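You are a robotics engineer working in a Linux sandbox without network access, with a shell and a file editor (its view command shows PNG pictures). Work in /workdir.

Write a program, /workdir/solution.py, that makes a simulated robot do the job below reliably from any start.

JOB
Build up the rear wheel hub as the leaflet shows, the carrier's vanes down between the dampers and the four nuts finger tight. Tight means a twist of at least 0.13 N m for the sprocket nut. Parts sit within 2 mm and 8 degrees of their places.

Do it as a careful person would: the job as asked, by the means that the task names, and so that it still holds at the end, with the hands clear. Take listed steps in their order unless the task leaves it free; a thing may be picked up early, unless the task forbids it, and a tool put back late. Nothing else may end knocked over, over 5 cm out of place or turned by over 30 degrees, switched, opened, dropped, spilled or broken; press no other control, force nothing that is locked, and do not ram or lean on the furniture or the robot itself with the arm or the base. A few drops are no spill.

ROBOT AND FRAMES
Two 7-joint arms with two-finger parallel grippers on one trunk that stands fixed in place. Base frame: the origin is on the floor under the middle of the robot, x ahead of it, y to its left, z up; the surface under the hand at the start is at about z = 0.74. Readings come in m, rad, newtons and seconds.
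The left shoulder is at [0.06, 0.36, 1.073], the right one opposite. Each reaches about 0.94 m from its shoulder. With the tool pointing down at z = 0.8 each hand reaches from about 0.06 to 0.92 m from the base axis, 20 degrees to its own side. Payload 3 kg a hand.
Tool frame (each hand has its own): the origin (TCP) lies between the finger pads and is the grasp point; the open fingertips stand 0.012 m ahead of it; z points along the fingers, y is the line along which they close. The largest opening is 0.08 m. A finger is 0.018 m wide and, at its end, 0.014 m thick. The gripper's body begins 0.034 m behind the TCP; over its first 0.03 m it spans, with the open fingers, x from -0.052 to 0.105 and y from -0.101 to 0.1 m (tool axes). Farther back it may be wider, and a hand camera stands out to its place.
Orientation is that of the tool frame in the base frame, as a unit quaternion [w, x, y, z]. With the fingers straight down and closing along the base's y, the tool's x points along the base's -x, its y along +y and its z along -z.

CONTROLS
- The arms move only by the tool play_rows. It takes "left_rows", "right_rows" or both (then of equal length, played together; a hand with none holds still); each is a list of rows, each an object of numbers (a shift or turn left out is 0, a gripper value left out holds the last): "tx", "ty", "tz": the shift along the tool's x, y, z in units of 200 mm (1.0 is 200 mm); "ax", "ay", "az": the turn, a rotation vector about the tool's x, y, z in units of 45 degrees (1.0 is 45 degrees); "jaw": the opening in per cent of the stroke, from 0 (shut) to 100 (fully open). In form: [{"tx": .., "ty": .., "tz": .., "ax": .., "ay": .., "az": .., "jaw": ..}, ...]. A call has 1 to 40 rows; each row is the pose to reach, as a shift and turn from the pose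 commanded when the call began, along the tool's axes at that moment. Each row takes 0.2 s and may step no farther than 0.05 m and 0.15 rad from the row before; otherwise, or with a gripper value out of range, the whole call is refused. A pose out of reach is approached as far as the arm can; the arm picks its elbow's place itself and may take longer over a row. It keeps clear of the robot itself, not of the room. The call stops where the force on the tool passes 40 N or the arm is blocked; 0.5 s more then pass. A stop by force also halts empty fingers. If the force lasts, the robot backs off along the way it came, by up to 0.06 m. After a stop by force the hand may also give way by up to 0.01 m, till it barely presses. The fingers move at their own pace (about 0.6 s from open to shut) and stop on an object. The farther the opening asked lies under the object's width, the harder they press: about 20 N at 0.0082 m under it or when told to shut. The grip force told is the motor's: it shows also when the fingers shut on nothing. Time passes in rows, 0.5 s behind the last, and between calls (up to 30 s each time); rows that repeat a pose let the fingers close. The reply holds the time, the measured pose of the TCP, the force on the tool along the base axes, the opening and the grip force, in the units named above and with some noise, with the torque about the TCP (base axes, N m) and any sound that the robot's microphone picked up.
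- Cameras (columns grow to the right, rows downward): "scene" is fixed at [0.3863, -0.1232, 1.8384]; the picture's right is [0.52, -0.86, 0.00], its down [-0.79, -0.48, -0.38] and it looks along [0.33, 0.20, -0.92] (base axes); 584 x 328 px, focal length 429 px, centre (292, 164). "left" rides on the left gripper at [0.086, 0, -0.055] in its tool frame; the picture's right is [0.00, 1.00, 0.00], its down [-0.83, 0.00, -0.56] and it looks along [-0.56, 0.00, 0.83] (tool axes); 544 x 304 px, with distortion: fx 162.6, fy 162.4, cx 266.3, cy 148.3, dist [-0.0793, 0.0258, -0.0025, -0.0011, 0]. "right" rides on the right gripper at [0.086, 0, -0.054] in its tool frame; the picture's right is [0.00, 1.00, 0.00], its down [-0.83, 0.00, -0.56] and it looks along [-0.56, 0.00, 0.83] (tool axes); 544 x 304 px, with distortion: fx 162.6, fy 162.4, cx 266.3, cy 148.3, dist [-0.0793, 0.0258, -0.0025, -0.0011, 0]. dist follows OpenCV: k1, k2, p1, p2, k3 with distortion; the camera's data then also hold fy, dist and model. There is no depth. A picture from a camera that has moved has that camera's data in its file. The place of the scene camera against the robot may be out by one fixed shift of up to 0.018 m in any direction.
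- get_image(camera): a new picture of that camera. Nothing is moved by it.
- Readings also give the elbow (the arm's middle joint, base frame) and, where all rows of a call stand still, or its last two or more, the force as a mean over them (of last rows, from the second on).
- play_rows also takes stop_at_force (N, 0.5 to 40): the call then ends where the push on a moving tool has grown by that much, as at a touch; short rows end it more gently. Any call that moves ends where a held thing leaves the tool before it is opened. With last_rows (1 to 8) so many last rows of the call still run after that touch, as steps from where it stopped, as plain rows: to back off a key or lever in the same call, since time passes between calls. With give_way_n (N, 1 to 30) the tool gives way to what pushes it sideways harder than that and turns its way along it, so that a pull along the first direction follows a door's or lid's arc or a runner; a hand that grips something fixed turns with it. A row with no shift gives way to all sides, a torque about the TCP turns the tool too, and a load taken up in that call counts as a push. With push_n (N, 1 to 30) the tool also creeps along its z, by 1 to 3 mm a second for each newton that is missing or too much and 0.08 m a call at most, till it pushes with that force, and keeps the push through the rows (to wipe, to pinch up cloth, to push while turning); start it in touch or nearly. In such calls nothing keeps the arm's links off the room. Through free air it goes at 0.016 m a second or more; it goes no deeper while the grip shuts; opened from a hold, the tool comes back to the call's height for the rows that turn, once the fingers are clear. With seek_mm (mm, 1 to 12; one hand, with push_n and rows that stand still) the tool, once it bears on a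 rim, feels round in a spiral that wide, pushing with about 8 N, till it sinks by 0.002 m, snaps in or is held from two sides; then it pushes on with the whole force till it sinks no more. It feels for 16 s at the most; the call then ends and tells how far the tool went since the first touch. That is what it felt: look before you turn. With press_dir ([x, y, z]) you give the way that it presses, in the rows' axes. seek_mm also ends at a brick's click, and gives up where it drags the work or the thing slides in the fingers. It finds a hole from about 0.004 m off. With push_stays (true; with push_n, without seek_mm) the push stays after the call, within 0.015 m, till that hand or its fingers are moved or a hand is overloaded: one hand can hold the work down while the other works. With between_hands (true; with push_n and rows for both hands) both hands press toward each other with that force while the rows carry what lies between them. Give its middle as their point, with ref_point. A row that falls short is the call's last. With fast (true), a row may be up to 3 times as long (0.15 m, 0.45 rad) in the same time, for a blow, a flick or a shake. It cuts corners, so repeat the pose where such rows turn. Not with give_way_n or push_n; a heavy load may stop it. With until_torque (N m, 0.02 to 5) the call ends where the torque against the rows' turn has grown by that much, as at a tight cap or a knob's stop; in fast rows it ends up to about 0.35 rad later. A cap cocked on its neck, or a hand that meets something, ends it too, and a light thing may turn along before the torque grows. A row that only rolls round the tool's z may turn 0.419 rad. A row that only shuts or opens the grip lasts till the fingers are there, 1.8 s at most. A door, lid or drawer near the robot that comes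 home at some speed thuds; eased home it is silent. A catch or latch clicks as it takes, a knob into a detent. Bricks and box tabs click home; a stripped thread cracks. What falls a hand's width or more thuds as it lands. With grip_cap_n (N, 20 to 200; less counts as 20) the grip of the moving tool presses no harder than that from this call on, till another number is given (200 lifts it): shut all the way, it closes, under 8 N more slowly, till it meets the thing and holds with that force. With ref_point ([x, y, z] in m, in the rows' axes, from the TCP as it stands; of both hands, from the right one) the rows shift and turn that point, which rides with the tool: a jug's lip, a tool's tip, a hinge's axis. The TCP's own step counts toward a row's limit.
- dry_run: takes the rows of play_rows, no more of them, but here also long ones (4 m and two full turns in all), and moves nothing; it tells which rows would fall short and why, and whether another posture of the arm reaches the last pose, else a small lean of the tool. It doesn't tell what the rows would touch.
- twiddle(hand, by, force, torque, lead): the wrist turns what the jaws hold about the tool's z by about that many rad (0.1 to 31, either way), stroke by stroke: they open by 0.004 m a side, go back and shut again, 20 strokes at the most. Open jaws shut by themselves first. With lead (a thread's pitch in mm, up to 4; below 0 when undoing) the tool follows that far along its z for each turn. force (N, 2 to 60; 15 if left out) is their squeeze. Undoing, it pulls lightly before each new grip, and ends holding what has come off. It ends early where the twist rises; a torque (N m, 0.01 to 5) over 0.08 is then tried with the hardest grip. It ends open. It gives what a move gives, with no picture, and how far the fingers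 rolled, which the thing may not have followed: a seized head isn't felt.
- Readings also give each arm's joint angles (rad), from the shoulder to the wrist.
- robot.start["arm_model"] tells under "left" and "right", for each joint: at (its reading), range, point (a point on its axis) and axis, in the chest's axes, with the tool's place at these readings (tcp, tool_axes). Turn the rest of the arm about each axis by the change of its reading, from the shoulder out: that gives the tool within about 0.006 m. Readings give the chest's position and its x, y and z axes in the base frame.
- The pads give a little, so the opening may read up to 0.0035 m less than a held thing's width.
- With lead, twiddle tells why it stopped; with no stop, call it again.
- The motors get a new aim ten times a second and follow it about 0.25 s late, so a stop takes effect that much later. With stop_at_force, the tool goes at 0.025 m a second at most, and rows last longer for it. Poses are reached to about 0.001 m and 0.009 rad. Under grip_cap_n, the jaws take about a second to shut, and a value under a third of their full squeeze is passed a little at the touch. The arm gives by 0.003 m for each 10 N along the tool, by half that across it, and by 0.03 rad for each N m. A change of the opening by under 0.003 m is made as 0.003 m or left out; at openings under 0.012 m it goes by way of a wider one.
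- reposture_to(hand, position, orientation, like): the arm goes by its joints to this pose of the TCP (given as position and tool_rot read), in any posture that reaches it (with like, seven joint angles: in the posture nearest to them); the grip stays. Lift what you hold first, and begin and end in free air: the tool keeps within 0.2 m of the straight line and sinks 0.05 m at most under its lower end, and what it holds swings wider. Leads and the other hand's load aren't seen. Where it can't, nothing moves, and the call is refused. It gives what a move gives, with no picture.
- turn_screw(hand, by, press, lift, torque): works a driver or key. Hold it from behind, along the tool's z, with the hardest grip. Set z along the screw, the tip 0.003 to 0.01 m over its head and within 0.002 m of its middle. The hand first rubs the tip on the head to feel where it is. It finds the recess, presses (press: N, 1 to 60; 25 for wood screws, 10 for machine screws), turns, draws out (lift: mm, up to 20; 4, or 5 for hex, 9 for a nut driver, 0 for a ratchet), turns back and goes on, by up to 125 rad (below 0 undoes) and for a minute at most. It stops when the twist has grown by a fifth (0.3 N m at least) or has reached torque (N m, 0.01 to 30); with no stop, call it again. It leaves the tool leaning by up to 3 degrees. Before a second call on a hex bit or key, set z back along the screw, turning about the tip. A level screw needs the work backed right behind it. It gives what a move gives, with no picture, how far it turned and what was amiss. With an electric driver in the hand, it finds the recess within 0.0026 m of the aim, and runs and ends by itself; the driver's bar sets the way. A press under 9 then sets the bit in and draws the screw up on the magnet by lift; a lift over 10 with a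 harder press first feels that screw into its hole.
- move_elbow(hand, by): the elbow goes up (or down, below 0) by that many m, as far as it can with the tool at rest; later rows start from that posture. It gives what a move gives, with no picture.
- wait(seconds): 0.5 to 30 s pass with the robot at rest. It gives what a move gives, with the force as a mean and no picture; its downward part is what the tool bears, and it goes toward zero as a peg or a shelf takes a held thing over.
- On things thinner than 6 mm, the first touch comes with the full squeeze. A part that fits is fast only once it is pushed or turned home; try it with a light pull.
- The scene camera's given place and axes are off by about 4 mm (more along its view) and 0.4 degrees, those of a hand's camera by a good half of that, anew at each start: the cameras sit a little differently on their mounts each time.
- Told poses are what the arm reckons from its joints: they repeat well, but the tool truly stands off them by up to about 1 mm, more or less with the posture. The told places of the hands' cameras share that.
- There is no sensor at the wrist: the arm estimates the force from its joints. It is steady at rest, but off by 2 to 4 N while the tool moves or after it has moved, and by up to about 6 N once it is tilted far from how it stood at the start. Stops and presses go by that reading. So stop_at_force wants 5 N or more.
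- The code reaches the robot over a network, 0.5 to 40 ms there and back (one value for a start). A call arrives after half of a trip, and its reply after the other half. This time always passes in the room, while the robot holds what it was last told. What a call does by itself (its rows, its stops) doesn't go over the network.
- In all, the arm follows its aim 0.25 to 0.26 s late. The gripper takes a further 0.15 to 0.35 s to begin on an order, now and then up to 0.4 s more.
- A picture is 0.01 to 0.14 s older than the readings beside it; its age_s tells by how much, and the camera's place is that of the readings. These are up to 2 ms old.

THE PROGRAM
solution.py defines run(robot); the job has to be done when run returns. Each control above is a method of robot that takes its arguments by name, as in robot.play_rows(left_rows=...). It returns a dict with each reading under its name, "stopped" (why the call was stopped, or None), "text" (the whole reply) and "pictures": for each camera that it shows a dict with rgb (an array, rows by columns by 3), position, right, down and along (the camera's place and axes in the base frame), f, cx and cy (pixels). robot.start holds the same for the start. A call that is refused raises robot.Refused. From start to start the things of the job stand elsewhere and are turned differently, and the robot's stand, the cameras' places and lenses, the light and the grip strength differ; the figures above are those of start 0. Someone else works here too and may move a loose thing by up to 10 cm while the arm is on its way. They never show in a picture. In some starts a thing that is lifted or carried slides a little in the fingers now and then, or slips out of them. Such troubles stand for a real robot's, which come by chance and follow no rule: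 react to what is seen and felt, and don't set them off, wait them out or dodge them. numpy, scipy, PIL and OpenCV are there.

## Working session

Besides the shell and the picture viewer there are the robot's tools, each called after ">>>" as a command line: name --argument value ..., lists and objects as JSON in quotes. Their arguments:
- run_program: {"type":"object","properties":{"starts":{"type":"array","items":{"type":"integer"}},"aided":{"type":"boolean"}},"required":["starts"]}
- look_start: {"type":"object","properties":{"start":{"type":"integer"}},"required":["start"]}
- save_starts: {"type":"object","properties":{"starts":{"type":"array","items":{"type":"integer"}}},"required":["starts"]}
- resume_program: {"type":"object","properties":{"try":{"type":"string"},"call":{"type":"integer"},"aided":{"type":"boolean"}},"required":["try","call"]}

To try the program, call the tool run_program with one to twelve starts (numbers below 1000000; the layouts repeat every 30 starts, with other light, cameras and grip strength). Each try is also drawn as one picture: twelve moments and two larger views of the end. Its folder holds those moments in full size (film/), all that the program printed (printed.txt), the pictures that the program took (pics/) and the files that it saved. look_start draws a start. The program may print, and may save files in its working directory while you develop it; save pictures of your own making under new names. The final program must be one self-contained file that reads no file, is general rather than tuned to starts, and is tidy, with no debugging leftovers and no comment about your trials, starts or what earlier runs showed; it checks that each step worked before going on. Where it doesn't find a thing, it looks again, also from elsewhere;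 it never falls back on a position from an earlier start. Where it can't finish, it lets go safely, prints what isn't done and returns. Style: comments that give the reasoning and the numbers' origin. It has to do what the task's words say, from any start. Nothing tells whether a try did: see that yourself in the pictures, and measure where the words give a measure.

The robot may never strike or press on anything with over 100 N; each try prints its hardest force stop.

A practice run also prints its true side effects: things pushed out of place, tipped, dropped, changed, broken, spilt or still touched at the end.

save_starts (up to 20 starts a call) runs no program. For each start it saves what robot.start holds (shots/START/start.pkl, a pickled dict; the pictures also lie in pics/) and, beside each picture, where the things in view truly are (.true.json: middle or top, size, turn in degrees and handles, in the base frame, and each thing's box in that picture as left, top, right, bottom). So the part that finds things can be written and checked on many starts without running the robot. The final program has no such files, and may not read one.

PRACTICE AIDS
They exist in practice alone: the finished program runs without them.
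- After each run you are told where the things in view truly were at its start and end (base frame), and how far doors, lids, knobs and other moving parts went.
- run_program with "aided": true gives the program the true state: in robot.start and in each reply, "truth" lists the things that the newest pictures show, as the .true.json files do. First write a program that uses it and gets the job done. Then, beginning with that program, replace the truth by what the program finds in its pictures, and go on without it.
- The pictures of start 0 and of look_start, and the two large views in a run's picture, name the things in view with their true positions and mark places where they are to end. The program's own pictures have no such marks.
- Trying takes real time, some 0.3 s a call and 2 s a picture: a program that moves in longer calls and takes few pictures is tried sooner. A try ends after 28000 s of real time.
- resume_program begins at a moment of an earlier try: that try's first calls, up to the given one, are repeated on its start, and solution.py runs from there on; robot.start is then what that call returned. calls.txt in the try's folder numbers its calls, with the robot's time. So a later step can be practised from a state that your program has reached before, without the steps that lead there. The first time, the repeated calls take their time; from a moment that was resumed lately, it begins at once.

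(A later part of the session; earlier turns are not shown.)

```bash
cd /workdir; cat src/20_shapes.py
```

```text
# ---------------------------------------------------------------- shapes
# An edge is sampled as rows of (point, direction, normal of the face on its left, normal of
# the face on its right); it is looked for where just one of the two faces is turned to the
# camera. A solid is a convex body, as rows (normal, offset); it hides what lies behind it.

def edge(a, b, left=UP, right=-UP, step=2.0, trim=0.12):
    a, b = np.array(a, float), np.array(b, float)
    count = max(1, round(np.linalg.norm(b - a) / step))
    along = trim + (1 - 2 * trim) * (np.arange(count) + 0.5) / count
    rest = np.tile(np.r_[unit(b - a), left, right], (count, 1))
    return np.hstack([a + along[:, None] * (b - a), rest])


def circle(radius, count=32, centre=(0, 0), start=0.0):
    return np.array([radius * heading(start + 360 * i / count)[:2] + centre for i in range(count)])


def spun(polygon, angle):
    return np.array(polygon, float) @ turn(z=angle)[:2, :2].T


def line(polygon, z, step=2.0):
    """A closed line on a face that looks up, seen from every side."""
    corners = [np.r_[p, z] for p in polygon]
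    return np.vstack([edge(a, b, step=step) for a, b in zip(corners, corners[1:] + corners[:1])])


def ring(radius, z, centre=(0, 0), sense=1):
    """A circle; with sense 1 the part lies inside it, with -1 outside."""
    count = int(np.clip(radius * 3, 20, 150))
    inscribed = radius / math.cos(math.pi / count)
    return line(circle(inscribed, count, centre)[::sense], z, step=99)


def body(*levels, step=2.0):
    """Outline edges and solid of a body through (polygon, z) levels, from the bottom up."""
    corners = np.array([[np.r_[p, z] for p in polygon] for polygon, z in levels])
    ahead = np.roll(corners, -1, axis=1)
    walls = unit(np.cross((ahead - corners)[:-1], corners[1:] - corners[:-1]))
    count = corners.shape[1]
    faces = np.concatenate([[np.tile(-UP, (count, 1))], walls, [np.tile(UP, (count, 1))]])
    edges = []
    for k in range(len(levels)):
        for i in range(count):
            edges.append(edge(corners[k, i], ahead[k, i], faces[k + 1, i], faces[k, i], step))
            if k:
                edges.append(edge(corners[k - 1, i], corners[k, i], faces[k, i - 1], faces[k, i], step))
    offsets = (walls * corners[:-1]).sum(-1, keepdims=True)
    solid = np.vstack([np.concatenate([walls, offsets], -1).reshape(-1, 4),
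                       np.r_[UP, levels[-1][1]], np.r_[-UP, -levels[0][1]]])
    return np.vstack(edges), solid


def block(polygon, bottom, top):
    return body((polygon, bottom), (polygon, top), step=99)[1]


def box(x0, x1, y0, y1):
    return [(x0, y0), (x1, y0), (x1, y1), (x0, y1)]


def carry_edges(pose, edges):
    out = (edges.reshape(-1, 4, 3) @ pose[:3, :3].T).reshape(-1, 12)
    out[:, :3] += pose[:3, 3]
    return out


def carry_solid(pose, solid):
    normals = solid[:, :3] @ pose[:3, :3].T
    return np.column_stack([normals, solid[:, 3] + normals @ pose[:3, 3]])


def fourfold(edges):
    return np.vstack([carry_edges(turn(z=90 * k), np.vstack(edges)) for k in range(4)])


@dataclass(eq=False)
class Mark:
    """What gives a part away from afar: circles of these radii (negative: the part lies outside
    the circle), blurred by so much, at this level under its top, and in this tone."""
    radii: tuple
    blur: float
    level: float = 0.0
    tone: tuple = None


@dataclass(eq=False)
class Shape:
    """What a part looks like. Its origin lies on its axis, in its top face."""
    name: str
    edges: np.ndarray
    solids: list
    radius: float
    tops: tuple             # its top over the table: as it is laid out, or lying on a tray or on the table
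    mark: Mark
    sure: float             # the share of its edges that has to be found; look-alikes stay under it
    tone: tuple = None      # the mix of colours in which it outshines all around it; None for bare metal
    period: float = 0       # the turn after which it looks the same; 0 if it is round
    hue: object = None      # a test of the colours of its middle, of its top and of what lies around it

    def solids_at(self, pose):
        return [carry_solid(pose, solid) for solid in self.solids]


DARK, GOLD, RED, BLUE = (-0.33, -0.34, -0.33), (0.6, 0.3, -0.9), (0.8, -0.8, 0), (-0.7, 0, 0.7)

# The measures below were taken from hand-camera pictures of the parts from many sides.
HUB_HEIGHT = 67.0   # its top face over the table
AXLE_TOP = 61.0     # over the hub's top face


def hub_shape(inner=29.7, outer=58.4, rib=2.3, rim=66.5, flange=74.6, ledge=15.0, low=9.0, floor=14.6, bore=17.5, seat=6.9):
    """Eight pockets between two octagons, parted by four tall ribs (along x and y) and four low ones."""
    cos, sin = math.cos(math.pi / 8), math.sin(math.pi / 8)
    quarter = []
    for side in (1, -1):
        for z in (0, -floor):
            ends = [((wall - rib * sin) / cos, side * rib, z) for wall in (inner, outer)]
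            quarter.append(edge(*ends))
            for wall, end in zip((inner, outer), ends):
                quarter.append(edge(end, wall / cos * heading(45 * side) + z * UP))
        for z in (-low, -floor):
            quarter.append(carry_edges(turn(z=45), edge((34, side * rib, z), (58, side * rib, z))))
    edges = [fourfold(quarter), ring(bore, 0), ring(bore, -seat), ring(rim, 0), ring(flange, -ledge)]
    solids = [block(circle(flange), -21, -max(ledge, floor)), block(circle(9, 12), -15, AXLE_TOP)]
    for k in range(8):
        outside = [r * heading(a)[:2] for r, a in ((outer / cos, 0), (rim, 0), (rim, 22.5), (rim, 45), (outer / cos, 45))]
        inside = [r * heading(a)[:2] for r, a in ((bore, 0), (inner / cos, 0), (inner / cos, 45), (bore, 45))]
        solids += [block(spun(outside, 45 * k), -15, 0), block(spun(inside, 45 * k), -15, 0),
                   block(spun(box(30, 64, -rib, rib), 45 * k), -15, -low * (k % 2))]
    return Shape('hub', np.vstack(edges), solids, flange, (HUB_HEIGHT,), Mark((rim, bore), 1.5), 0.5, period=90)


def damper_shape(length=27.6, narrow=16.0, wide=39.1, wall=22.4, bevel=2.3, inset=1.7):
    """A wedge with its wide side toward +x, chamfered at the top and a little at the foot."""
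    def wedge(less):
        x, near, far = length / 2 - less, narrow / 2 - 0.67 * less, wide / 2 - 1.5 * less
        return [(-x, -near), (x, -far), (x, far), (-x, near)]
    edges, solid = body((wedge(0), -wall), (wedge(0), -bevel), (wedge(inset), 0))
    return Shape('damper', edges, [solid], 22.0, (28, 24), Mark((21,), 5, 12, DARK), 0.8, DARK, 360,
                 lambda middle, top, around: middle.sum() < 0.5 * around.sum())


def nut_shape(flats=16.9, height=10.9, bore=5.05):
    """17 mm across the flats, which face +y and -y."""
    hexagon = circle(flats / 2 / math.cos(math.pi / 6), 6)
    edges, solid = body((hexagon, -height), (hexagon, 0))
    return Shape('nut', np.vstack([edges, ring(bore, 0)]), [solid], 9.8, (15, 11), Mark((10,), 2, 5, DARK), 0.58,
                 period=60, hue=lambda middle, top, around: middle.sum() < 0.35 * around.sum())


def washer_shape(radius=10.7, bore=5.45):
    return Shape('washer', np.vstack([ring(radius, 0), ring(bore, 0)]), [block(circle(11), -2.5, 0)], 11.0, (14.5, 6.5, 2.5),
                 Mark((radius, bore), 0.8), 0.55, hue=lambda middle, top, around: 0.7 < middle.sum() / around.sum() < 1.3)


def bearing_shape(outer=14.8, inner=9.95):
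    """The races mirror what is around them; only the red seal has dependable edges."""
    edges = np.vstack([ring(outer, 0), ring(inner, 0, sense=-1)])
    return Shape('bearing', edges, [block(circle(17.5), -14, 0)], 17.5, (18, 14), Mark((outer, -inner), 1, 0, RED), 0.6, RED)


def collar_shape(radius=13.0, height=14.0, bore=7.8):
    edges, solid = body((circle(radius), -height), (circle(radius), 0), step=2.6)
    return Shape('collar', np.vstack([edges, ring(bore, 0, sense=-1)]), [solid], 13.0, (18, 14), Mark((radius,), 2, 5, BLUE), 0.4,
                 hue=lambda middle, top, around: top[2] > 1.5 * top[0] + 10)


def carrier_shape(disc=66.1, boss=20.0, rise=19.1, bore=7.9, stud=4.8, reach=54.15, tall=20.7):
    """Its origin lies in the top of the disc; the studs stand along x and y, the vanes between."""
    edges = [ring(disc, 0), ring(boss, 0), ring(boss, rise), ring(bore, rise)]
    solids = [block(circle(disc, 60), -8, 0)]
    posts = [(boss, rise, (0, 0))] + [(stud, tall, reach * heading(90 * k)[:2]) for k in range(4)]
    for radius, height, centre in posts:
        outline, solid = body((circle(radius, 24, centre), 0), (circle(radius, 24, centre), height))
        edges.append(outline[abs(outline[:, 5]) > 0.5])
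        solids.append(solid)
    edges += [ring(stud, tall, centre) for _, _, centre in posts[1:]]
    return Shape('carrier', np.vstack(edges), solids, 67.0, (28, 24), Mark((disc,), 1.5), 0.6, period=90)


def sprocket_shape(spoke=13.65, inner=31.1, outer=65.7, hole=5.05, reach=54.1, bore=20.4):
    """Four spokes along x and y, each with a stud hole, and four windows between them.

    The walls of these openings are gold too, so only those rims count that hide their wall.
    """
    def rim(corners):
        corners = [np.r_[p, 0] for p in corners]
        return np.vstack([edge(a, b, UP, np.cross(unit(b - a), UP)) for a, b in zip(corners, corners[1:] + corners[:1])])
    near, far = (math.degrees(math.asin(spoke / r)) for r in (inner, outer))
    window = [inner * heading(a)[:2] for a in np.linspace(near, 90 - near, 7)]
    window += [outer * heading(a)[:2] for a in np.linspace(90 - far, far, 30)]
    edges = [fourfold([rim(window), rim(circle(hole, 20, (reach, 0))[::-1])]), rim(circle(bore, 60)[::-1])]
    solids = [block(outline, -6, 0) for outline in (circle(inner), box(-70, 70, -spoke, spoke), box(-spoke, spoke, -70, 70))]
    return Shape('sprocket', np.vstack(edges), solids, 84.5, (30, 10, 6), Mark((-bore, 80), 2.5, 0, GOLD), 0.6, GOLD, 90)


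HUB, DAMPER, NUT, WASHER = hub_shape(), damper_shape(), nut_shape(), washer_shape()
BEARING, COLLAR, CARRIER, SPROCKET = bearing_shape(), collar_shape(), carrier_shape(), sprocket_shape()
```

```bash
cd /workdir; cat src/30_vision.py
```

```text
# ---------------------------------------------------------------- pictures

BENCH = 550, 960    # from the table's front edge to the foot of the leaflet, which shows the parts too
HAND_ROWS = 18      # the last rows of a hand camera's picture show the hand's own body
EDGE_FULL = 12.0    # grey levels per pixel from which an edge counts in full
EDGE_FAINT = 3.0    # ... and under which it is taken for grain


class View:
    """One picture of a hand camera, with the camera's pose and the solids that the hand puts in the way."""

    def __init__(self, picture, pose, blinds):
        self.pose, self.blinds = pose, blinds
        self.lens = picture['f'], picture['fy'], picture['cx'], picture['cy']
        self.distortion = picture['dist']
        self.image = cv2.GaussianBlur(picture['rgb'].astype(np.float32), (0, 0), 0.5)

    def seen_from(self, frame):
        """The same picture, with everything told in another frame."""
        view = copy.copy(self)
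        view.pose, view.blinds = inverse(frame) @ self.pose, [carry_solid(inverse(frame), solid) for solid in self.blinds]
        return view

    def project(self, points):
        local = (points - self.pose[:3, 3]) @ self.pose[:3, :3]
        depth = np.maximum(local[..., 2], 1e-3)
        x, y = local[..., 0] / depth, local[..., 1] / depth
        k1, k2, p1, p2, k3 = self.distortion
        r2 = np.minimum(x * x + y * y, 6)   # the polynomial folds back beyond the picture's corners
        gain = 1 + r2 * (k1 + r2 * (k2 + r2 * k3))
        fx, fy, cx, cy = self.lens
        return np.stack([cx + fx * (x * gain + 2 * p1 * x * y + p2 * (r2 + 2 * x * x)),
                         cy + fy * (y * gain + p1 * (r2 + 2 * y * y) + 2 * p2 * x * y)], -1)

    def shows(self, pixels):
        height, width = self.image.shape[:2]
        return ((pixels > 3) & (pixels < (width - 4, height - HAND_ROWS))).all(-1)

    def sample(self, pixels, tone=None):
        """Colours (or the one tone) at a 2-d array of pixels."""
        pixels = np.clip(pixels, -9, 9999).astype(np.float32)
        colours = cv2.remap(self.image, pixels[..., 0], pixels[..., 1], cv2.INTER_CUBIC, borderMode=cv2.BORDER_REPLICATE)
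        return colours if tone is None else colours @ np.float32(tone)[:, None]

    def hidden(self, points, solids):
        """Which points have a solid between them and the camera. Solids are shrunk so as not to hide their own edges."""
        out = np.zeros(len(points), bool)
        sight = self.pose[:3, 3] - points
        for solid in [*solids, *self.blinds]:
            rate = sight @ solid[:, :3].T
            at = (solid[:, 3] - 0.4 - points @ solid[:, :3].T) / np.where(rate == 0, 1e-9, rate)
            out |= np.where(rate < 0, at, 0).max(1).clip(0) < np.where(rate >= 0, at, 1).min(1).clip(max=1)
        return out

    def edges_of(self, shape, pose, others=()):
        """Points of the shape's visible edges, and there the picture's direction into the part."""
        edges = carry_edges(pose, shape.edges)
        sight = self.pose[:3, 3] - edges[:, :3]
        left, right = (sight * edges[:, 6:9]).sum(1), (sight * edges[:, 9:]).sum(1)
        keep = (left * right <= 0) & self.shows(self.project(edges[:, :3]))
        keep[keep] = ~self.hidden(edges[keep, :3], [*shape.solids_at(pose), *others])
        points = edges[keep, :3]
        along = unit(self.project(points + 0.1 * edges[keep, 3:6]) - self.project(points))
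        return points, np.sign(left[keep, None]) * along[:, ::-1] * (1, -1)

    def slope(self, profiles, tone):
        """Edge strength along profiles of colours that were sampled half a pixel apart."""
        rise = profiles[:, 2:] - profiles[:, :-2]
        return np.linalg.norm(rise, axis=-1) / math.sqrt(3) if tone is None else rise[..., 0]

    def nearest_edges(self, points, inward, tone, reach):
        """For each point, how many pixels inward the picture has an edge, and how strong it is."""
        steps = np.arange(-int(2 * reach) - 2, int(2 * reach) + 3) / 2
        pixels = self.project(points)[:, None] + steps[:, None] * inward[:, None]
        along = 0.7 * inward[:, None, ::-1] * (1, -1)
        slope = self.slope(sum(self.sample(pixels + k * along, tone) for k in (-1, 0, 1)) / 3, tone)
        before, here, after, steps = slope[:, :-2], slope[:, 1:-1], slope[:, 2:], steps[2:-2]
        merit = ((here >= before) & (here > after)) * np.sqrt(here.clip(0)) * np.exp(-0.8 * (steps / reach) ** 2)
        best = np.arange(len(points)), merit.argmax(1)
        bend = np.minimum(before[best] - 2 * here[best] + after[best], -1e-6)
        between = np.clip(0.25 * (before[best] - after[best]) / bend, -0.25, 0.25)
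        return steps[best[1]] + between, here[best] * (merit[best] > 0)


def edge_equations(view, shape, pose, others, reach):
    """Weighted equations 'motion of the points x gradient = offset found' for one view of a shape."""
    points, inward = view.edges_of(shape, pose, others)
    if not len(points):
        return points, points, np.zeros(0), np.zeros(0, bool)
    offset, strength = view.nearest_edges(points, inward, shape.tone, reach)
    pixels = view.project(points)
    gradient = np.stack([((view.project(points + 0.1 * axis) - pixels) * inward).sum(1) * 10 for axis in np.eye(3)], 1)
    clear = strength > EDGE_FAINT
    weight = np.sqrt(clear * np.minimum(strength / EDGE_FULL, 1) / (1 + (offset / (0.25 + 0.2 * reach)) ** 2))
    weight /= 0.7       # pixels; neighbouring points err together, so each counts for less than its own scatter
    return points, gradient * weight[:, None], offset * weight, clear & (abs(offset) < 0.7)


def motion_rows(points, gradient, about):
    return np.hstack([gradient, np.radians(np.cross(points - about, gradient))])


def refine(shape, pose, views, slack, others=(), expected=None, reaches=(3, 2.5, 2, 2, 1.5, 1.5, 1.2, 1.2)):
    """Fits the shape's edges to the pictures. Returns the pose and the share of its edges that were found.

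    slack: how far the pose may plausibly lie from the expected one (x, y, z, and about x, y, z).
    """
    expected = pose if expected is None else expected
    stiffness = np.diag(1 / np.array(slack, float) ** 2)
    for reach in reaches:
        normal, pull, found = stiffness.copy(), stiffness @ difference(expected, pose), []
        for view in views:
            points, gradient, offset, hits = edge_equations(view, shape, pose, others, reach)
            rows = motion_rows(points, gradient, pose[:3, 3])
            normal += rows.T @ rows
            pull += rows.T @ offset
            found.append(hits)
        pose = nudged(pose, np.linalg.solve(normal, pull))
    found = np.concatenate(found)
    return pose, found.sum() / max(len(found), 20)


def search(shape, poses, views, span, others=()):
    """The best of these poses, each also shifted in the level by up to span."""
    distance = min(np.linalg.norm(view.pose[:3, 3] - poses[0][:3, 3]) for view in views)
    pitch = max(1.3 * distance / views[0].lens[0], span / 25)      # a little over a pixel
    steps = np.arange(-int(span / pitch), int(span / pitch) + 1) * pitch
    shifts = np.array([(x, y, 0) for x in steps for y in steps])
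    best, best_score = poses[0], -1.0
    for pose in poses:
        score, count = np.zeros(len(shifts)), 0
        for view in views:
            points, inward = view.edges_of(shape, pose, others)
            every = 1 + len(points) // 200
            points, inward = points[::every], inward[::every]
            if len(points):
                pixels = view.project(points + shifts[:, None])
                sides = [view.sample(pixels + k * inward, shape.tone).reshape(pixels[..., 0].size, -1) for k in (-0.7, 0, 0.7)]
                slope = view.slope(np.stack(sides, 1), shape.tone).reshape(pixels.shape[:2])
                score += np.tanh(slope / (2 * EDGE_FULL)).sum(1)
                count += len(points)
        score /= max(count, 20)
        if score.max() > best_score:
            best, best_score = shift(*shifts[score.argmax()]) @ pose, score.max()
    return best


def turned(shape, pose, steps=None):
    """The pose, turned by so many steps either way (or all round); a step moves the part's rim by a few pixels."""
    step = min(15.0, 200 / shape.radius)
    angles = np.arange(0, shape.period, step) if steps is None else step * np.arange(-steps, steps + 1)
    return [pose @ turn(z=angle) for angle in angles] if shape.period else [pose]


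def identify(shape, poses, views, span, slack, others=()):
    """The pose of the part that lies about like one of these, or None if the pictures don't show one."""
    pose, share = refine(shape, search(shape, poses, views, span, others), views, slack, others)
    return pose if share >= shape.sure else None


def sightings(shape, view, top, pitch=1.25):
    """Places where the picture may show the part with its top at this height, the likeliest first.

    The picture is laid flat at the height of the part's mark, where the mark is the same circles everywhere.
    """
    mark = shape.mark
    xs, ys = np.arange(BENCH[0] - 70, BENCH[1] + 70, pitch), view.pose[1, 3] + np.arange(-330, 330, pitch)
    grid = np.stack(np.meshgrid(xs, ys, top - mark.level, indexing='ij'), -1)[:, :, 0]
    pixels = view.project(grid)
    shown = view.shows(pixels) & ~view.hidden(grid.reshape(-1, 3), ()).reshape(grid.shape[:2])
    along_x, along_y = np.gradient(view.sample(pixels, mark.tone), axis=(0, 1))
    slope = along_x + 1j * along_y
    # Squaring a slope drops its sign; on metal only its direction counts, from 4 grey levels on.
    power = 2 if mark.tone is None else 1
    field = shown * (slope ** power).mean(-1) / ((abs(slope) ** 2).mean(-1) + 16 if power == 2 else 20)
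    half = int((max(map(abs, mark.radii)) + 3 * mark.blur) / pitch)
    steps = np.arange(-half, half + 1) * pitch
    at = steps[:, None] + 1j * steps
    kernel = sum(np.exp(-0.5 * ((abs(at) - abs(r)) / mark.blur) ** 2) * (-np.sign(r) * np.exp(1j * np.angle(at))) ** power / abs(r)
                 for r in mark.radii)
    kernel /= abs(kernel).sum()
    score = sum(cv2.filter2D(np.float32(part(field)), -1, np.float32(part(kernel)), borderType=cv2.BORDER_CONSTANT)
                for part in (np.real, np.imag))
    peaks = (score == cv2.dilate(score, np.ones((13, 13)))) & (score > 0.1) & (grid[..., 0] > BENCH[0]) & (grid[..., 0] < BENCH[1])
    return grid[peaks][np.argsort(-score[peaks])] + mark.level * UP


def has_hue(shape, pose, view):
    rings = [np.c_[circle(radius), np.zeros(32)] for radius in (2.0, 0.8 * shape.radius, 2 * shape.radius)]
    return shape.hue is None or shape.hue(*np.median(view.sample(view.project(carry(pose, rings))), axis=1).clip(1))


def find(shape, view, top, count, allowed, others=()):
    """Poses of up to count such parts in the picture, at the places that are allowed."""
    found = []
    for position in [p for p in sightings(shape, view, top) if allowed(p)][:2 * count + 3]:
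        if len(found) < count and all(math.dist(position[:2], pose[:2, 3]) > shape.radius for pose in found):
            span = 3 + min(shape.radius, 24) / 4
            pose = identify(shape, turned(shape, upright(position)), [view], span, (5, 5, 2, 0.3, 0.3, 10), others)
            if pose is not None and has_hue(shape, pose, view):
                found.append(levelled(pose))
    return found
```

```bash
cd /workdir; cat src/40_arm.py src/50_grasp.py
```

```text
# ---------------------------------------------------------------- arms

DOWN = np.diag([-1.0, 1.0, -1.0, 1.0])      # fingers down, closing along y, camera on the robot's side
TIP = 12.0          # the fingertips stand this far ahead of the TCP
STROKE = 80.0
TABLE = 740.0       # as the task tells it; each arm then feels for it


def tool_at(position, yaw, tilt=0.0):
    """A tool pose. The tilt is about the closing line and swings the fingers away from the camera's side."""
    return upright(position, yaw) @ turn(y=-tilt) @ DOWN


def tool_yaw(pose):
    return math.degrees(math.atan2(-pose[0, 1], pose[1, 1]))


class Arm:
    """One arm with its gripper and its camera."""

    def __init__(self, robot, side):
        self.robot, self.side = robot, side
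        self.sign = 1 if side == 'left' else -1
        self.shoulder = np.array([60.0, 360.0 * self.sign, 1073.0])
        self.read(robot.start)
        self.aim, self.aim_doubt = self.tool.copy(), 1.0
        self.told_mount = inverse(self.tool) @ self.camera_pose(robot.start['pictures'][side])
        self.mount = self.told_mount.copy()
        self.table = TABLE      # the table's height as this arm reckons it
        self.parked = False

    def read(self, reply):
        value = lambda name: np.array(reply[f'{self.side}_{name}'], float)
        self.tool = shift(*1000 * value('position'))
        self.tool[:3, :3] = Rotation.from_quat(np.roll(value('tool_rot'), -1)).as_matrix()
        self.force, self.opening = value('force'), 1000 * float(value('opening'))
        self.joints = np.degrees(value('joint angles'))
        self.reply = reply

    @staticmethod
    def camera_pose(picture):
        pose = shift(*1000 * np.array(picture['position']))
        axes = np.column_stack([picture['right'], picture['down'], picture['along']])
        pose[:3, :3] = Rotation.from_matrix(axes).as_matrix()
        return pose

    def look(self):
        picture = self.robot.get_image(camera=self.side)['pictures'][self.side]
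        tool = self.camera_pose(picture) @ inverse(self.told_mount)     # its axes are told more finely than the tool's
        tool[:3, 3] = self.tool[:3, 3]
        half = self.opening / 2
        fingers = [block(box(-11, 11, half - 2, half + 30), -40, TIP + 1), block(box(-11, 11, -half - 30, 2 - half), -40, TIP + 1)]
        view = View(picture, tool @ self.mount, [carry_solid(tool, finger) for finger in fingers])
        view.tool = tool
        return view

    def bearing_to(self, position):
        return math.degrees(math.atan2(position[1] - self.shoulder[1], position[0] - self.shoulder[0]))

    def roll(self, pose):
        """How far the last joint would be from the middle of its range (which spans 164 degrees either way)."""
        return wrapped(tool_yaw(pose) - self.bearing_to(pose[:3, 3]) + 45 * self.sign)

    def stretch(self, pose):
        """Distance from shoulder to wrist, which lies 207 behind the TCP and 88 to the side. The arm is straight at 719."""
        arm = pose[:3, 3] - 207 * pose[:3, 2] - self.shoulder
        along = arm @ pose[:3, 2]
        return math.hypot(along, math.sqrt(arm @ arm - along ** 2) - 88)

    def play(self, poses, jaw=None, **options):
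        """One call through these poses. Returns why it was stopped, or None."""
        rows = []
        for pose in poses:
            step = inverse(self.aim) @ pose
            row = dict(zip(('tx', 'ty', 'tz', 'ax', 'ay', 'az'), map(float, [*step[:3, 3] / 200, *rotation_vector(step) / 45])))
            rows.append(row if jaw is None else {**row, 'jaw': float(np.clip(100 * jaw / STROKE, 0, 100))})
        self.read(self.robot.play_rows(**{self.side + '_rows': rows}, **options))
        self.aim_doubt += (0.003 * np.linalg.norm(poses[-1][:3, 3] - self.aim[:3, 3])) ** 2 + 0.01
        self.aim = poses[-1].copy()
        if self.reply['stopped'] or 'push_n' in options or 'give_way_n' in options:
            self.lose_aim()
        return self.reply['stopped']

    def lose_aim(self):
        """After a stop or a press the commanded pose lies off the measured one by what the arm gives."""
        along = self.tool[:3, 2]
        self.aim, self.aim_doubt = shift(*0.35 * along * max(0.0, -self.force @ along)) @ self.tool, 2.0

    def correct_aim(self):
        """Rows count from the commanded pose, which isn't told. In free air the tool stands within
        about 0.5 of it, so the reading corrects the running estimate."""
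        miss = difference(self.tool, self.aim)
        gain = 1.0 if np.linalg.norm(miss[:3]) > 5 else self.aim_doubt / (self.aim_doubt + 0.25)
        self.aim, self.aim_doubt = nudged(self.aim, gain * miss), self.aim_doubt * (1 - gain)

    def path(self, start, target, pace):
        """Poses on the straight way to the target, with the wrist turning the way round that its range allows."""
        first, last = tool_yaw(start), tool_yaw(target)
        spin = wrapped(last - first)
        if abs(spin) > 20:
            whole = self.roll(target) - self.roll(start) + self.bearing_to(target[:3, 3]) - self.bearing_to(start[:3, 3])
            spin += 360 * round((whole - spin) / 360)
        leaning = turn(z=-first) @ start
        swing = rotation_vector(turn(z=-last) @ target @ inverse(leaning))
        way = target[:3, 3] - start[:3, 3]
        count = max(1, math.ceil(np.linalg.norm(way) / pace), math.ceil(math.hypot(spin, *swing) / 8))
        poses = []
        for share in np.arange(1, count + 1) / count:
            poses.append(turn(z=first + share * spin) @ turn(*share * swing) @ leaning)
            poses[-1][:3, 3] = start[:3, 3] + share * way
        return poses

    def go(self, *targets, pace=40.0, rest=1, jaw=None, free=True, **options):
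        """Moves through the targets, at pace mm a row. free: nothing is touched at the end."""
        poses = [self.aim]
        for target in targets:
            poses += self.path(poses[-1], target, pace)
        poses = poses[1:] + [poses[-1]] * rest
        while poses:
            count = 1      # a rotation vector tells turns of under 180 degrees only
            while count < min(40, len(poses)) and np.linalg.norm(rotation_vector(inverse(self.aim) @ poses[count])) < 165:
                count += 1
            stopped = self.play(poses[:count], jaw, **options)
            if stopped:
                return stopped
            poses = poses[count:]
        if free and rest:
            self.correct_aim()
        return None

    def home_in(self, target, within=0.3, tries=5):
        """The joints move in steps of about a millimetre at the tool, so it takes some tries to stand right on a pose."""
        for _ in range(tries):
            miss = difference(target, self.tool)
            if np.linalg.norm(miss[:2]) < within and abs(miss[2]) < 1 and np.linalg.norm(miss[3:]) < 0.5:
                return
            self.go(nudged(self.aim, miss), rest=0)

    def rise(self, height, **options):
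        return self.go(shift(z=height) @ self.aim, **options)

    def set_jaw(self, opening, **options):
        return self.play([self.aim], opening, **options)

    def press(self, force, seconds, **options):
        """Creeps along the fingers till the tool pushes with this force."""
        return self.play([self.aim] * round(seconds / 0.2), push_n=force, **options)


def fit_mount(arm, views, hub):
    """Finds how the camera truly sits on the hand, from views of the hub all round. Returns the hub's pose.

    Each view alone puts the hub somewhere else; the mount is what makes them agree.
    """
    normal = np.diag(1 / np.array([20, 20, 20, 1, 1, 10, 2, 2, 2, 0.3, 0.3, 0.3]) ** 2)
    pull = np.zeros(12)
    for view in views:
        seen, _ = refine(HUB, search(HUB, turned(HUB, hub, 2), [view], 8), [view], (10, 10, 10, 1, 1, 10))
        points, gradient, offset, _ = edge_equations(view, HUB, seen, (), 1.2)
        part = motion_rows(points, gradient, seen[:3, 3])
        camera = -motion_rows(points, gradient, view.pose[:3, 3]) @ np.kron(np.eye(2), view.tool[:3, :3])
        rows = np.hstack([part, camera])
        normal += rows.T @ rows
        pull += rows.T @ (offset + part @ difference(seen, hub))
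    step = np.linalg.solve(normal, pull)
    arm.mount = nudged(arm.mount, step[6:])
    for view in views:
        view.pose = view.tool @ arm.mount
    return nudged(hub, step[:6])


# ---------------------------------------------------------------- grips

@dataclass(eq=False)
class Handling:
    """How a part is held and put in its seat. Heights count from where it is when seated."""
    grips: list         # (position, yaw) of the tool on the part
    width: float        # the opening that a good grip reads
    wide: float         # the opening with which the fingers go round it
    entry: float        # under this height it may meet the axle, a stud or its neighbours
    release: float      # it is let go here, where it is well guided and the hand is still clear
    probe: tuple        # the opening with which the fingertips then feel it, and how far over its top
    tilt: float = 35.0  # how far the hand may lean to reach it

    def grasps(self):
        tilts = np.arange(-self.tilt, self.tilt + 1, 5)
        return [tool_at(position, yaw, tilt) for position, yaw in self.grips for tilt in tilts]


def all_round(height, step=15, start=0):
    return [((0, 0, height), yaw) for yaw in range(start, 360, step)]


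HANDLING = {
    # The palm would meet the axle before the bearing is down, and the fingertips can't reach it there.
    BEARING: Handling(all_round(3), 34.3, 56, 68, 18, None),
    # One pad lies on a slanting side and the other on the wide end's corner, so the wedge can't squirt out.
    DAMPER: Handling([((6.9, -2.9 * side, 6), 22.5 * side + flip) for side in (1, -1) for flip in (0, 180)],
                     34.3, 48, 24, 7.5, (0, -1.0), tilt=15),
    # These two are taken by the boss and through the windows, between the studs.
    CARRIER: Handling(all_round(15, 90, 45), 38.6, 58, 68.5, 0.5, (20, 19.1), tilt=10),
    SPROCKET: Handling(all_round(3, 90, 45), 59.7, 78, 44.5, 4, (48, 0), tilt=15),
    WASHER: Handling(all_round(7), 21.1, 38, 15.7, 6.5, (14, 0), tilt=25),
    # A nut is screwed on by the wrist, so it has to sit square in the hand. It goes 3 onto the stud's plain tip.
    NUT: Handling(all_round(3.5, 60), 16.5, 33, 13.3, 10, (12.5, 0), tilt=0),
    COLLAR: Handling(all_round(3), 25.3, 44, 25.4, 1.5, (18, 0)),
}


def hand_outline(opening):
    """Points on the fingers, the palm and the camera, in the tool's frame."""
    fingers = [(x, side * (opening / 2 + y), z) for x in (-9, 0, 9) for side in (1, -1)
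               for y, z in ((0, TIP), (14, TIP), (19, -12), (26, -34))]
    palm = [(x, y, z) for x, z in ((-32, -60), (-22, -34), (0, -34), (22, -34), (32, -60)) for y in range(-100, 101, 10)]
    bulge = [(x, y, -45) for x in (-42, -52) for y in range(-30, 31, 10)]
    camera = [(x, y, -40) for x in range(60, 106, 15) for y in range(-22, 23, 11)]
    return np.array(fingers + palm + bulge + camera, float)


def clearance(tool, opening, posts, table):
    """The least room between the hand and upright cylinders (x, y, radius, top), the trays' rims or the leaflet."""
    points = carry(tool, hand_outline(opening))
    posts = np.array(posts, float).reshape(-1, 4)
    beside = np.linalg.norm(points[:, None, :2] - posts[:, :2], axis=-1) - posts[:, 2]
    from_posts = np.maximum(beside, points[:, 2:] - posts[:, 3]).min(initial=math.inf)
    from_rims = points[24:, 2].min() - (table + 17)     # the fingertips feel their own way past a rim
    from_leaflet = (BENCH[1] + 10 + 0.2 * (points[:, 2] - table) - points[:, 0]).min()      # it leans back
    return min(from_posts, from_rims, from_leaflet)


def strain(arm, tool, opening, posts):
    """How awkward a pose of the hand is; infinite where it can't be had."""
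    if abs(arm.roll(tool)) > 150 or arm.stretch(tool) > 712:
        return math.inf
    room = clearance(tool, opening, posts, arm.table)
    if room < 0:
        return math.inf
    askew = abs(wrapped(tool_yaw(tool) - arm.bearing_to(tool[:3, 3])))
    return askew / 90 + lean_of(tool @ DOWN) / 5 + max(0.0, arm.stretch(tool) - 695) / 3 + max(0.0, 8 - room)


def alike(shape, pose):
    """All poses in which the part would sit in the same way."""
    return [pose @ turn(z=angle) for angle in np.arange(0, 360, shape.period or 15)]
```

```bash
cd /workdir; sed -n 1,330p src/60_job.py
```

```text
# ---------------------------------------------------------------- the job

# The leaflet's steps, with the seats in the hub's frame. A pocket's middle lies 44 from the axle and a stud 54.1;
# the heights are those of each part's top, added up from the parts under it.
STUDS = [turn(z=90 * k) @ shift(x=54.1) for k in range(4)]
STEPS = [
    (BEARING, [shift(z=7.0)]),
    (DAMPER, [turn(z=side * angle) @ shift(44, 0, 9.4) for angle in (22.5, 67.5, 112.5, 157.5) for side in (1, -1)]),
    (CARRIER, [shift(z=16.5)]),
    (SPROCKET, [shift(z=22.5)]),
    (WASHER, [stud @ shift(z=25.0) for stud in STUDS]),
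    (NUT, [stud @ shift(z=35.9) for stud in STUDS]),
    (COLLAR, [shift(z=49.6)]),
]
TRAVEL = HUB_HEIGHT + 120   # the TCP over the table, where even the carrier's vanes pass 20 over the axle
LOOKOUT = HUB_HEIGHT + 95   # ... and where the empty fingers do
PITCH = 1.5                 # of the studs' thread
RESTING = (5, 5, 1, 0.3, 0.3, 5)    # the slack of a fit for a part that stands level at a known height


class Setback(Exception):
    """An attempt went wrong in a way that another one may mend."""


class Stuck(Exception):
    """The job can't go on."""


@dataclass(eq=False)
class Part:
    """A loose part: where it was last seen, the yaws at which the fingers met something, and how often it was missed."""
    shape: Shape
    pose: np.ndarray
    blocked: tuple = ()
    misses: int = 0


class Job:
    def __init__(self, robot):
        self.arms = [Arm(robot, 'left'), Arm(robot, 'right')]
        self.arm = None         # the one at work; the other waits at its side
        self.hub = None
        self.fitted = [(HUB, np.eye(4))]
        self.loose = []
        self.hints = {}         # for each kind of part, where one was last
        self.load = None        # the part in the hand, with the place it came from
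        self.held = None        # ... and its pose in the tool's frame

    # ------------------------------------------------------------ moving

    def move(self, *targets, **options):
        stopped = self.arm.go(*targets, **options)
        if stopped:
            raise Setback(stopped)

    def travel(self, target, jaw=None):
        """Straight up, across over everything, and straight down. The jaws change only on the way across."""
        height = self.arm.table + (TRAVEL if self.load else LOOKOUT)
        if self.arm.aim[2, 3] < height - 5:
            self.move(at_least(self.arm.aim, height), rest=0)
        over = at_least(target, height)
        self.move(over, over, target, jaw=jaw)

    def park(self):
        self.travel(tool_at((600, 480 * self.arm.sign, 950), 0), STROKE)
        self.arm.parked = True

    def use(self, arm):
        for other in self.arms:
            if other is not arm and not other.parked:
                self.arm = other
                self.park()
        self.arm, arm.parked = arm, False

    def nearer_arm(self, position):
        return self.arms[0] if position[1] > 0 else self.arms[1]

    def lower(self, target, pace):
        """Goes down till it touches something. Returns how far short of the target it is."""
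        for _ in range(2):      # the force reading also jumps by itself; a true touch comes again
            stopped = self.arm.go(target, pace=pace, stop_at_force=7)
            short = self.arm.tool[2, 3] - target[2, 3]
            if not stopped or short < 1.5:
                break
        return short

    def feel(self, position, yaw, opening, clear):
        """The height of what the fingertips meet, coming down from clear over this position."""
        self.move(tool_at(position + (TIP + clear) * UP, yaw), jaw=opening, rest=3)
        self.lower(tool_at(position + (TIP + 1.5) * UP, yaw), 5)
        self.arm.press(10, 1.4)
        return self.arm.tool[2, 3] - TIP

    # ------------------------------------------------------------ looking

    def lookouts(self, near):
        """Tool poses from which the bench is searched: by this place first, then all over, then with the hand turned."""
        grid = [(x, y) for x in (690, 790) for y in (-440, -270, -100, 100, 270, 440)]
        spots = [(np.clip(near[0] - 20, 620, 790), np.clip(near[1], -500, 500)), *sorted(grid, key=lambda spot: math.dist(spot, near))]
        return [(sweep, tool_at((*spot, TABLE + LOOKOUT), yaw)) for sweep, yaw in enumerate((0, 50, -50)) for spot in spots]

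    def look_from(self, tool):
        if not self.load:
            self.use(self.nearer_arm(tool[:3, 3]))
        while self.arm.stretch(tool) > 700:
            tool = shift(*-10 * heading(self.arm.bearing_to(tool[:3, 3]))) @ tool
        self.travel(at_least(tool, self.arm.table + TRAVEL) if self.load else tool, None if self.load else STROKE)
        return self.arm.look()

    def missing(self, shape):
        seats = next(seats for kind, seats in STEPS if kind is shape)
        return len(seats) - sum(kind is shape for kind, _ in self.fitted)

    def survey(self, tool, sweep=0):
        """Notes the loose parts that are seen from there, the large ones first."""
        view = self.look_from(tool)
        bulk = [carry_solid(self.hub, block(circle(HUB.radius, 16), -HUB_HEIGHT, 0))]
        for shape in sorted(HANDLING, key=lambda shape: -shape.radius):
            if not self.missing(shape):
                continue
            # A damper's corner can pass for a nut, and so can the dark corners of the hub.
            taken = [(self.hub, 90)] + [(part.pose, 26) for part in self.loose if part.shape is DAMPER and shape is not DAMPER]
            allowed = lambda p: all(math.dist(p[:2], pose[:2, 3]) > room for pose, room in taken) and not view.hidden(p[None], bulk)[0]
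            for pose in find(shape, view, self.arm.table + shape.tops[sweep % len(shape.tops)], self.missing(shape) + 1, allowed):
                known = [part for part in self.loose if part.shape is shape and apart(part.pose, pose) < max(shape.radius, 15)]
                if known:
                    known[0].pose = pose
                else:
                    self.loose.append(Part(shape, pose))

    def candidates(self, shape):
        """The loose parts of this kind; they are looked for if none is known."""
        for sweep, tool in self.lookouts(self.hints[shape]):
            parts = [part for part in self.loose if part.shape is shape and part.misses < 3]
            if parts:
                return parts
            self.survey(tool, sweep)
        raise Stuck(f'no {shape.name} is to be found')

    def face(self):
        """The uppermost large part of the hub, by which it is located, and that part's seat."""
        return [(shape, seat) for shape, seat in self.fitted if shape.radius > 60][-1]

    def in_the_way(self, of, view):
        solids = [solid for shape, seat in self.fitted if shape is not of for solid in shape.solids_at(self.hub @ seat)]
        return solids + (self.load.shape.solids_at(view.tool @ self.held) if self.load else [])

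    def see_hub(self, view):
        """Corrects the hub's pose by a picture. Tells whether it is about where it was."""
        shape, seat = self.face()
        height = self.arm.table + HUB_HEIGHT
        poses = turned(shape, levelled(self.hub, height) @ seat, 1)
        pose = identify(shape, poses, [view], 6, (5, 5, 0.3, 0.3, 0.3, 5), self.in_the_way(shape, view))
        if pose is not None:
            self.hub = levelled(pose @ inverse(seat), height)
        return pose is not None

    def find_hub(self):
        shape, seat = self.face()
        last = upright((BENCH[1] - 200, 0, 0)) if self.hub is None else self.hub
        for _, tool in self.lookouts(last[:2, 3]):
            view = self.look_from(tool)
            load = self.load.shape.solids_at(view.tool @ self.held) if self.load else []
            for pose in find(shape, view, self.arm.table + HUB_HEIGHT + seat[2, 3], 1, lambda p: True, load):
                self.hub = upright(pose[:3, 3], yaw_of(last) + wrapped(yaw_of(pose) - yaw_of(last), 90)) @ inverse(seat)
                return
        raise Stuck('the hub is not to be found')

    def check_hub(self, yaw=None):
        """Looks at the hub with the empty hand from right over it, where errors of the arm are those of the placing."""
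        arm = self.arm
        for _ in range(3):
            self.use(arm)
            position = levelled(self.hub, arm.table + LOOKOUT)[:3, 3]
            tool = tool_at(position, arm.bearing_to(position) if yaw is None else yaw)
            while arm.stretch(tool) > 700:
                tool = shift(*-10 * heading(arm.bearing_to(position))) @ tool
            self.travel(tool, STROKE)
            view = arm.look()
            if self.see_hub(view):
                return view
            self.find_hub()
        raise Stuck('the hub is not seen clearly')

    # ------------------------------------------------------------ setting up

    def calibrate(self, position, turns):
        """Learns the camera's mount from views of the hub with the hand turned by these angles."""
        arm, views = self.arm, []
        for angle in turns:
            self.travel(tool_at(position, arm.bearing_to(position) + arm.sign * angle), STROKE)
            views.append(arm.look())
        if any(identify(HUB, turned(HUB, self.hub, 2), [view], 10, (10, 10, 10, 1, 1, 10)) is None for view in views[-2:]):
            raise Setback('the hub is not where it was')
        self.hub = levelled(fit_mount(arm, views, self.hub))

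    def pull_hub(self):
        """The hub stands too far out for an upright hand, so it is drawn nearer by one of its ribs.

        At the goal its foot is still on the table, and the left hand reaches the farthest stud.
        """
        goal = np.array([638.0, np.clip(self.hub[1, 3], -108, 108)])
        if abs(goal - self.hub[:2, 3]).max() < 14:
            return True
        self.use(self.nearer_arm(self.hub[:3, 3]))
        arm = self.arm
        self.calibrate(levelled(self.hub, arm.table + LOOKOUT)[:3, 3] - 80 * heading(arm.bearing_to(self.hub[:3, 3])), (60, 0, -60))
        # The fingertips go into the pockets on both sides of the rib. The lean keeps the palm off the axle.
        grasp = self.hub @ tool_at((-46, 0, -0.5), 0, 20)
        self.travel(shift(z=25) @ grasp, 14)
        if self.lower(grasp, 5) > 4:
            raise Setback('the fingers missed the pockets')
        arm.set_jaw(0)
        if not 2 < arm.opening < 10:
            raise Setback('the fingers missed the rib')
        way = np.r_[goal - self.hub[:2, 3], 0]
        lag = 7 * unit(way)     # the arm gives by this much under the pull
        self.move(shift(*way + lag) @ arm.aim, pace=5, free=False)
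        self.move(shift(*-0.7 * lag) @ arm.aim, pace=5, free=False)
        arm.set_jaw(14)
        arm.lose_aim()
        self.hub = shift(*way) @ self.hub
        self.find_hub()
        return False

    def gauge(self, arm):
        """Calibrates an arm's camera all round the hub, and its heights by touching the hub's rim."""
        self.use(arm)
        self.calibrate(levelled(self.hub, arm.table + LOOKOUT)[:3, 3], (90, 0, -90, -180))
        yaw = arm.bearing_to(self.hub[:3, 3])
        rim = self.hub[:3, 3] - 62 * heading(yaw)
        self.travel(tool_at(rim + 75 * UP, yaw), 0)
        felt = self.feel(rim, yaw, 0, 8)
        if abs(felt - self.hub[2, 3]) > 5:
            raise Setback('the rim is not where it was seen')
        arm.mount = shift(z=self.hub[2, 3] - felt) @ arm.mount
        arm.table, self.hub = felt - HUB_HEIGHT, levelled(self.hub, felt)
        return True

    def set_up(self):
        self.find_hub()
        start = self.hub[1, 3]
        self.persist('bring the hub within reach', self.pull_hub, self.find_hub)
        # The trays stand to either side of where the hub was.
        for arm in self.arms:
            self.persist('gauge the hub', lambda: self.gauge(arm), self.find_hub)
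            for x in (690, 790):
                self.survey(tool_at((x, start + 280 * arm.sign, arm.table + LOOKOUT), 0))
        for shape in HANDLING:
            self.hints[shape] = 740, start + (280 if shape in (DAMPER, WASHER, NUT) else -280)

    # ------------------------------------------------------------ taking a part

    def posts(self, but=None):
        """What stands about, as upright cylinders."""
        hub, top = self.hub[:3, 3], max(seat[2, 3] for _, seat in self.fitted)
        reach = max(shape.radius for shape, _ in self.fitted)
        posts = [(*hub[:2], 8, hub[2] + AXLE_TOP), (*hub[:2], reach, hub[2] + top + 22 * (self.face()[0] is not HUB))]
        return posts + [(*part.pose[:2, 3], part.shape.radius, part.pose[2, 3] + 22 * (part.shape is CARRIER))
                        for part in self.loose if part is not but]

    def placing(self, arm, shape, seat, held):
        """The easiest of the ways in which the part can sit in this seat: its strain, and the part's pose on the hub."""
        handling, axle = HANDLING[shape], self.posts()[:1] if shape is DAMPER else []
        tool = lambda pose: self.hub @ pose @ shift(z=handling.release) @ inverse(held)
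        # A nut is turned clockwise by half a turn from there.
        cost = lambda pose: strain(arm, tool(pose), handling.wide, axle) if shape is not NUT else \
            strain(arm, tool(pose), handling.wide, axle) + abs(arm.roll(tool(pose)) - 90) / 10
        return min(((cost(pose), pose) for pose in alike(shape, seat)), key=lambda option: option[0])

    def plan(self, part, seat, arms):
        """The easiest way to take the part and put it in the seat: its strain, the arm, and the tool's pose on the part."""
        handling, posts, options = HANDLING[part.shape], self.posts(but=part), []
        for arm in arms:
            for grasp in handling.grasps():
                tool = part.pose @ grasp
                bad = sum(abs(wrapped(tool_yaw(tool) - yaw, 180)) < 35 for yaw in part.blocked)
                options.append((strain(arm, tool, handling.wide, posts) + 20 * bad + arm.stretch(tool) / 200, arm, grasp))
        best = math.inf, None, None
        for cost, arm, grasp in sorted(options, key=lambda option: option[0])[:40]:
            if cost < best[0]:
                cost += self.placing(arm, part.shape, seat, inverse(grasp))[0]
                best = (cost, arm, grasp) if cost < best[0] else best
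        return best

    def examine(self, part, views, span, steps):
        """Fits the part to the near pictures, on whatever it may be lying."""
        shape = part.shape
        poses = [pose for top in shape.tops for pose in turned(shape, levelled(part.pose, self.arm.table + top), steps)]
        pose = identify(shape, poses, views, span, RESTING)
        if pose is None:
            self.loose.remove(part)
            self.survey(self.lookouts(part.pose[:2, 3])[0][1])
            for other in self.loose:
                other.misses += (part.misses + 1) * (other.shape is shape and apart(other.pose, part.pose) < 10)
            raise Setback(f'the {shape.name} is not where it was')
        part.pose = levelled(pose)

    def take(self, shape, seat):
        handling = HANDLING[shape]
        plans = [(self.plan(part, seat, self.arms), part) for part in self.candidates(shape)]
        (cost, arm, grasp), part = min(plans, key=lambda plan: plan[0][0] + 10 * plan[1].misses + apart(plan[1].pose, self.hub) / 200)
        self.hints[shape] = part.pose[:2, 3]
        if arm is None:
            part.misses = 3
            raise Setback(f'the {shape.name} is out of reach')
        self.use(arm)
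        if shape.radius > 60:       # it will hide most of the hub
            self.check_hub(tool_yaw(self.hub @ self.placing(arm, shape, seat, inverse(grasp))[1] @ grasp))
        # From a little beyond, the camera looks down more steeply, so an error in height tells less on the place.
        tool = part.pose @ grasp
        spots = [shift(*beyond * heading(tool_yaw(tool)) + over * UP) @ tool for beyond, over in ((40, 45), (20, 60), (0, 80))]
        self.travel(next((spot for spot in spots if strain(arm, spot, STROKE, self.posts()) < cost + 3), spots[-1]), STROKE)
        views = [arm.look()]
        self.examine(part, views, 12, 2)
        self.move(shift(z=25) @ part.pose @ grasp, jaw=handling.wide, rest=2)
        views.append(arm.look())
        self.examine(part, views, 3, 0)
        part.misses += 1
        # A part that lies flat lets the fingertips down a little less far.
        if self.lower(part.pose @ grasp, 10) > 3.5:
            part.blocked += (tool_yaw(arm.tool),)
            raise Setback(f'the fingers met something by the {shape.name}')
        arm.set_jaw(0)
        if abs(arm.opening - handling.width) > 2:
            raise Setback(f'the grip on the {shape.name} is {arm.opening:.1f} wide')
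        # The fingers centre the part between them; along the pads it stays where it was.
        miss = (inverse(arm.tool) @ part.pose @ grasp)[:3, 3]
```

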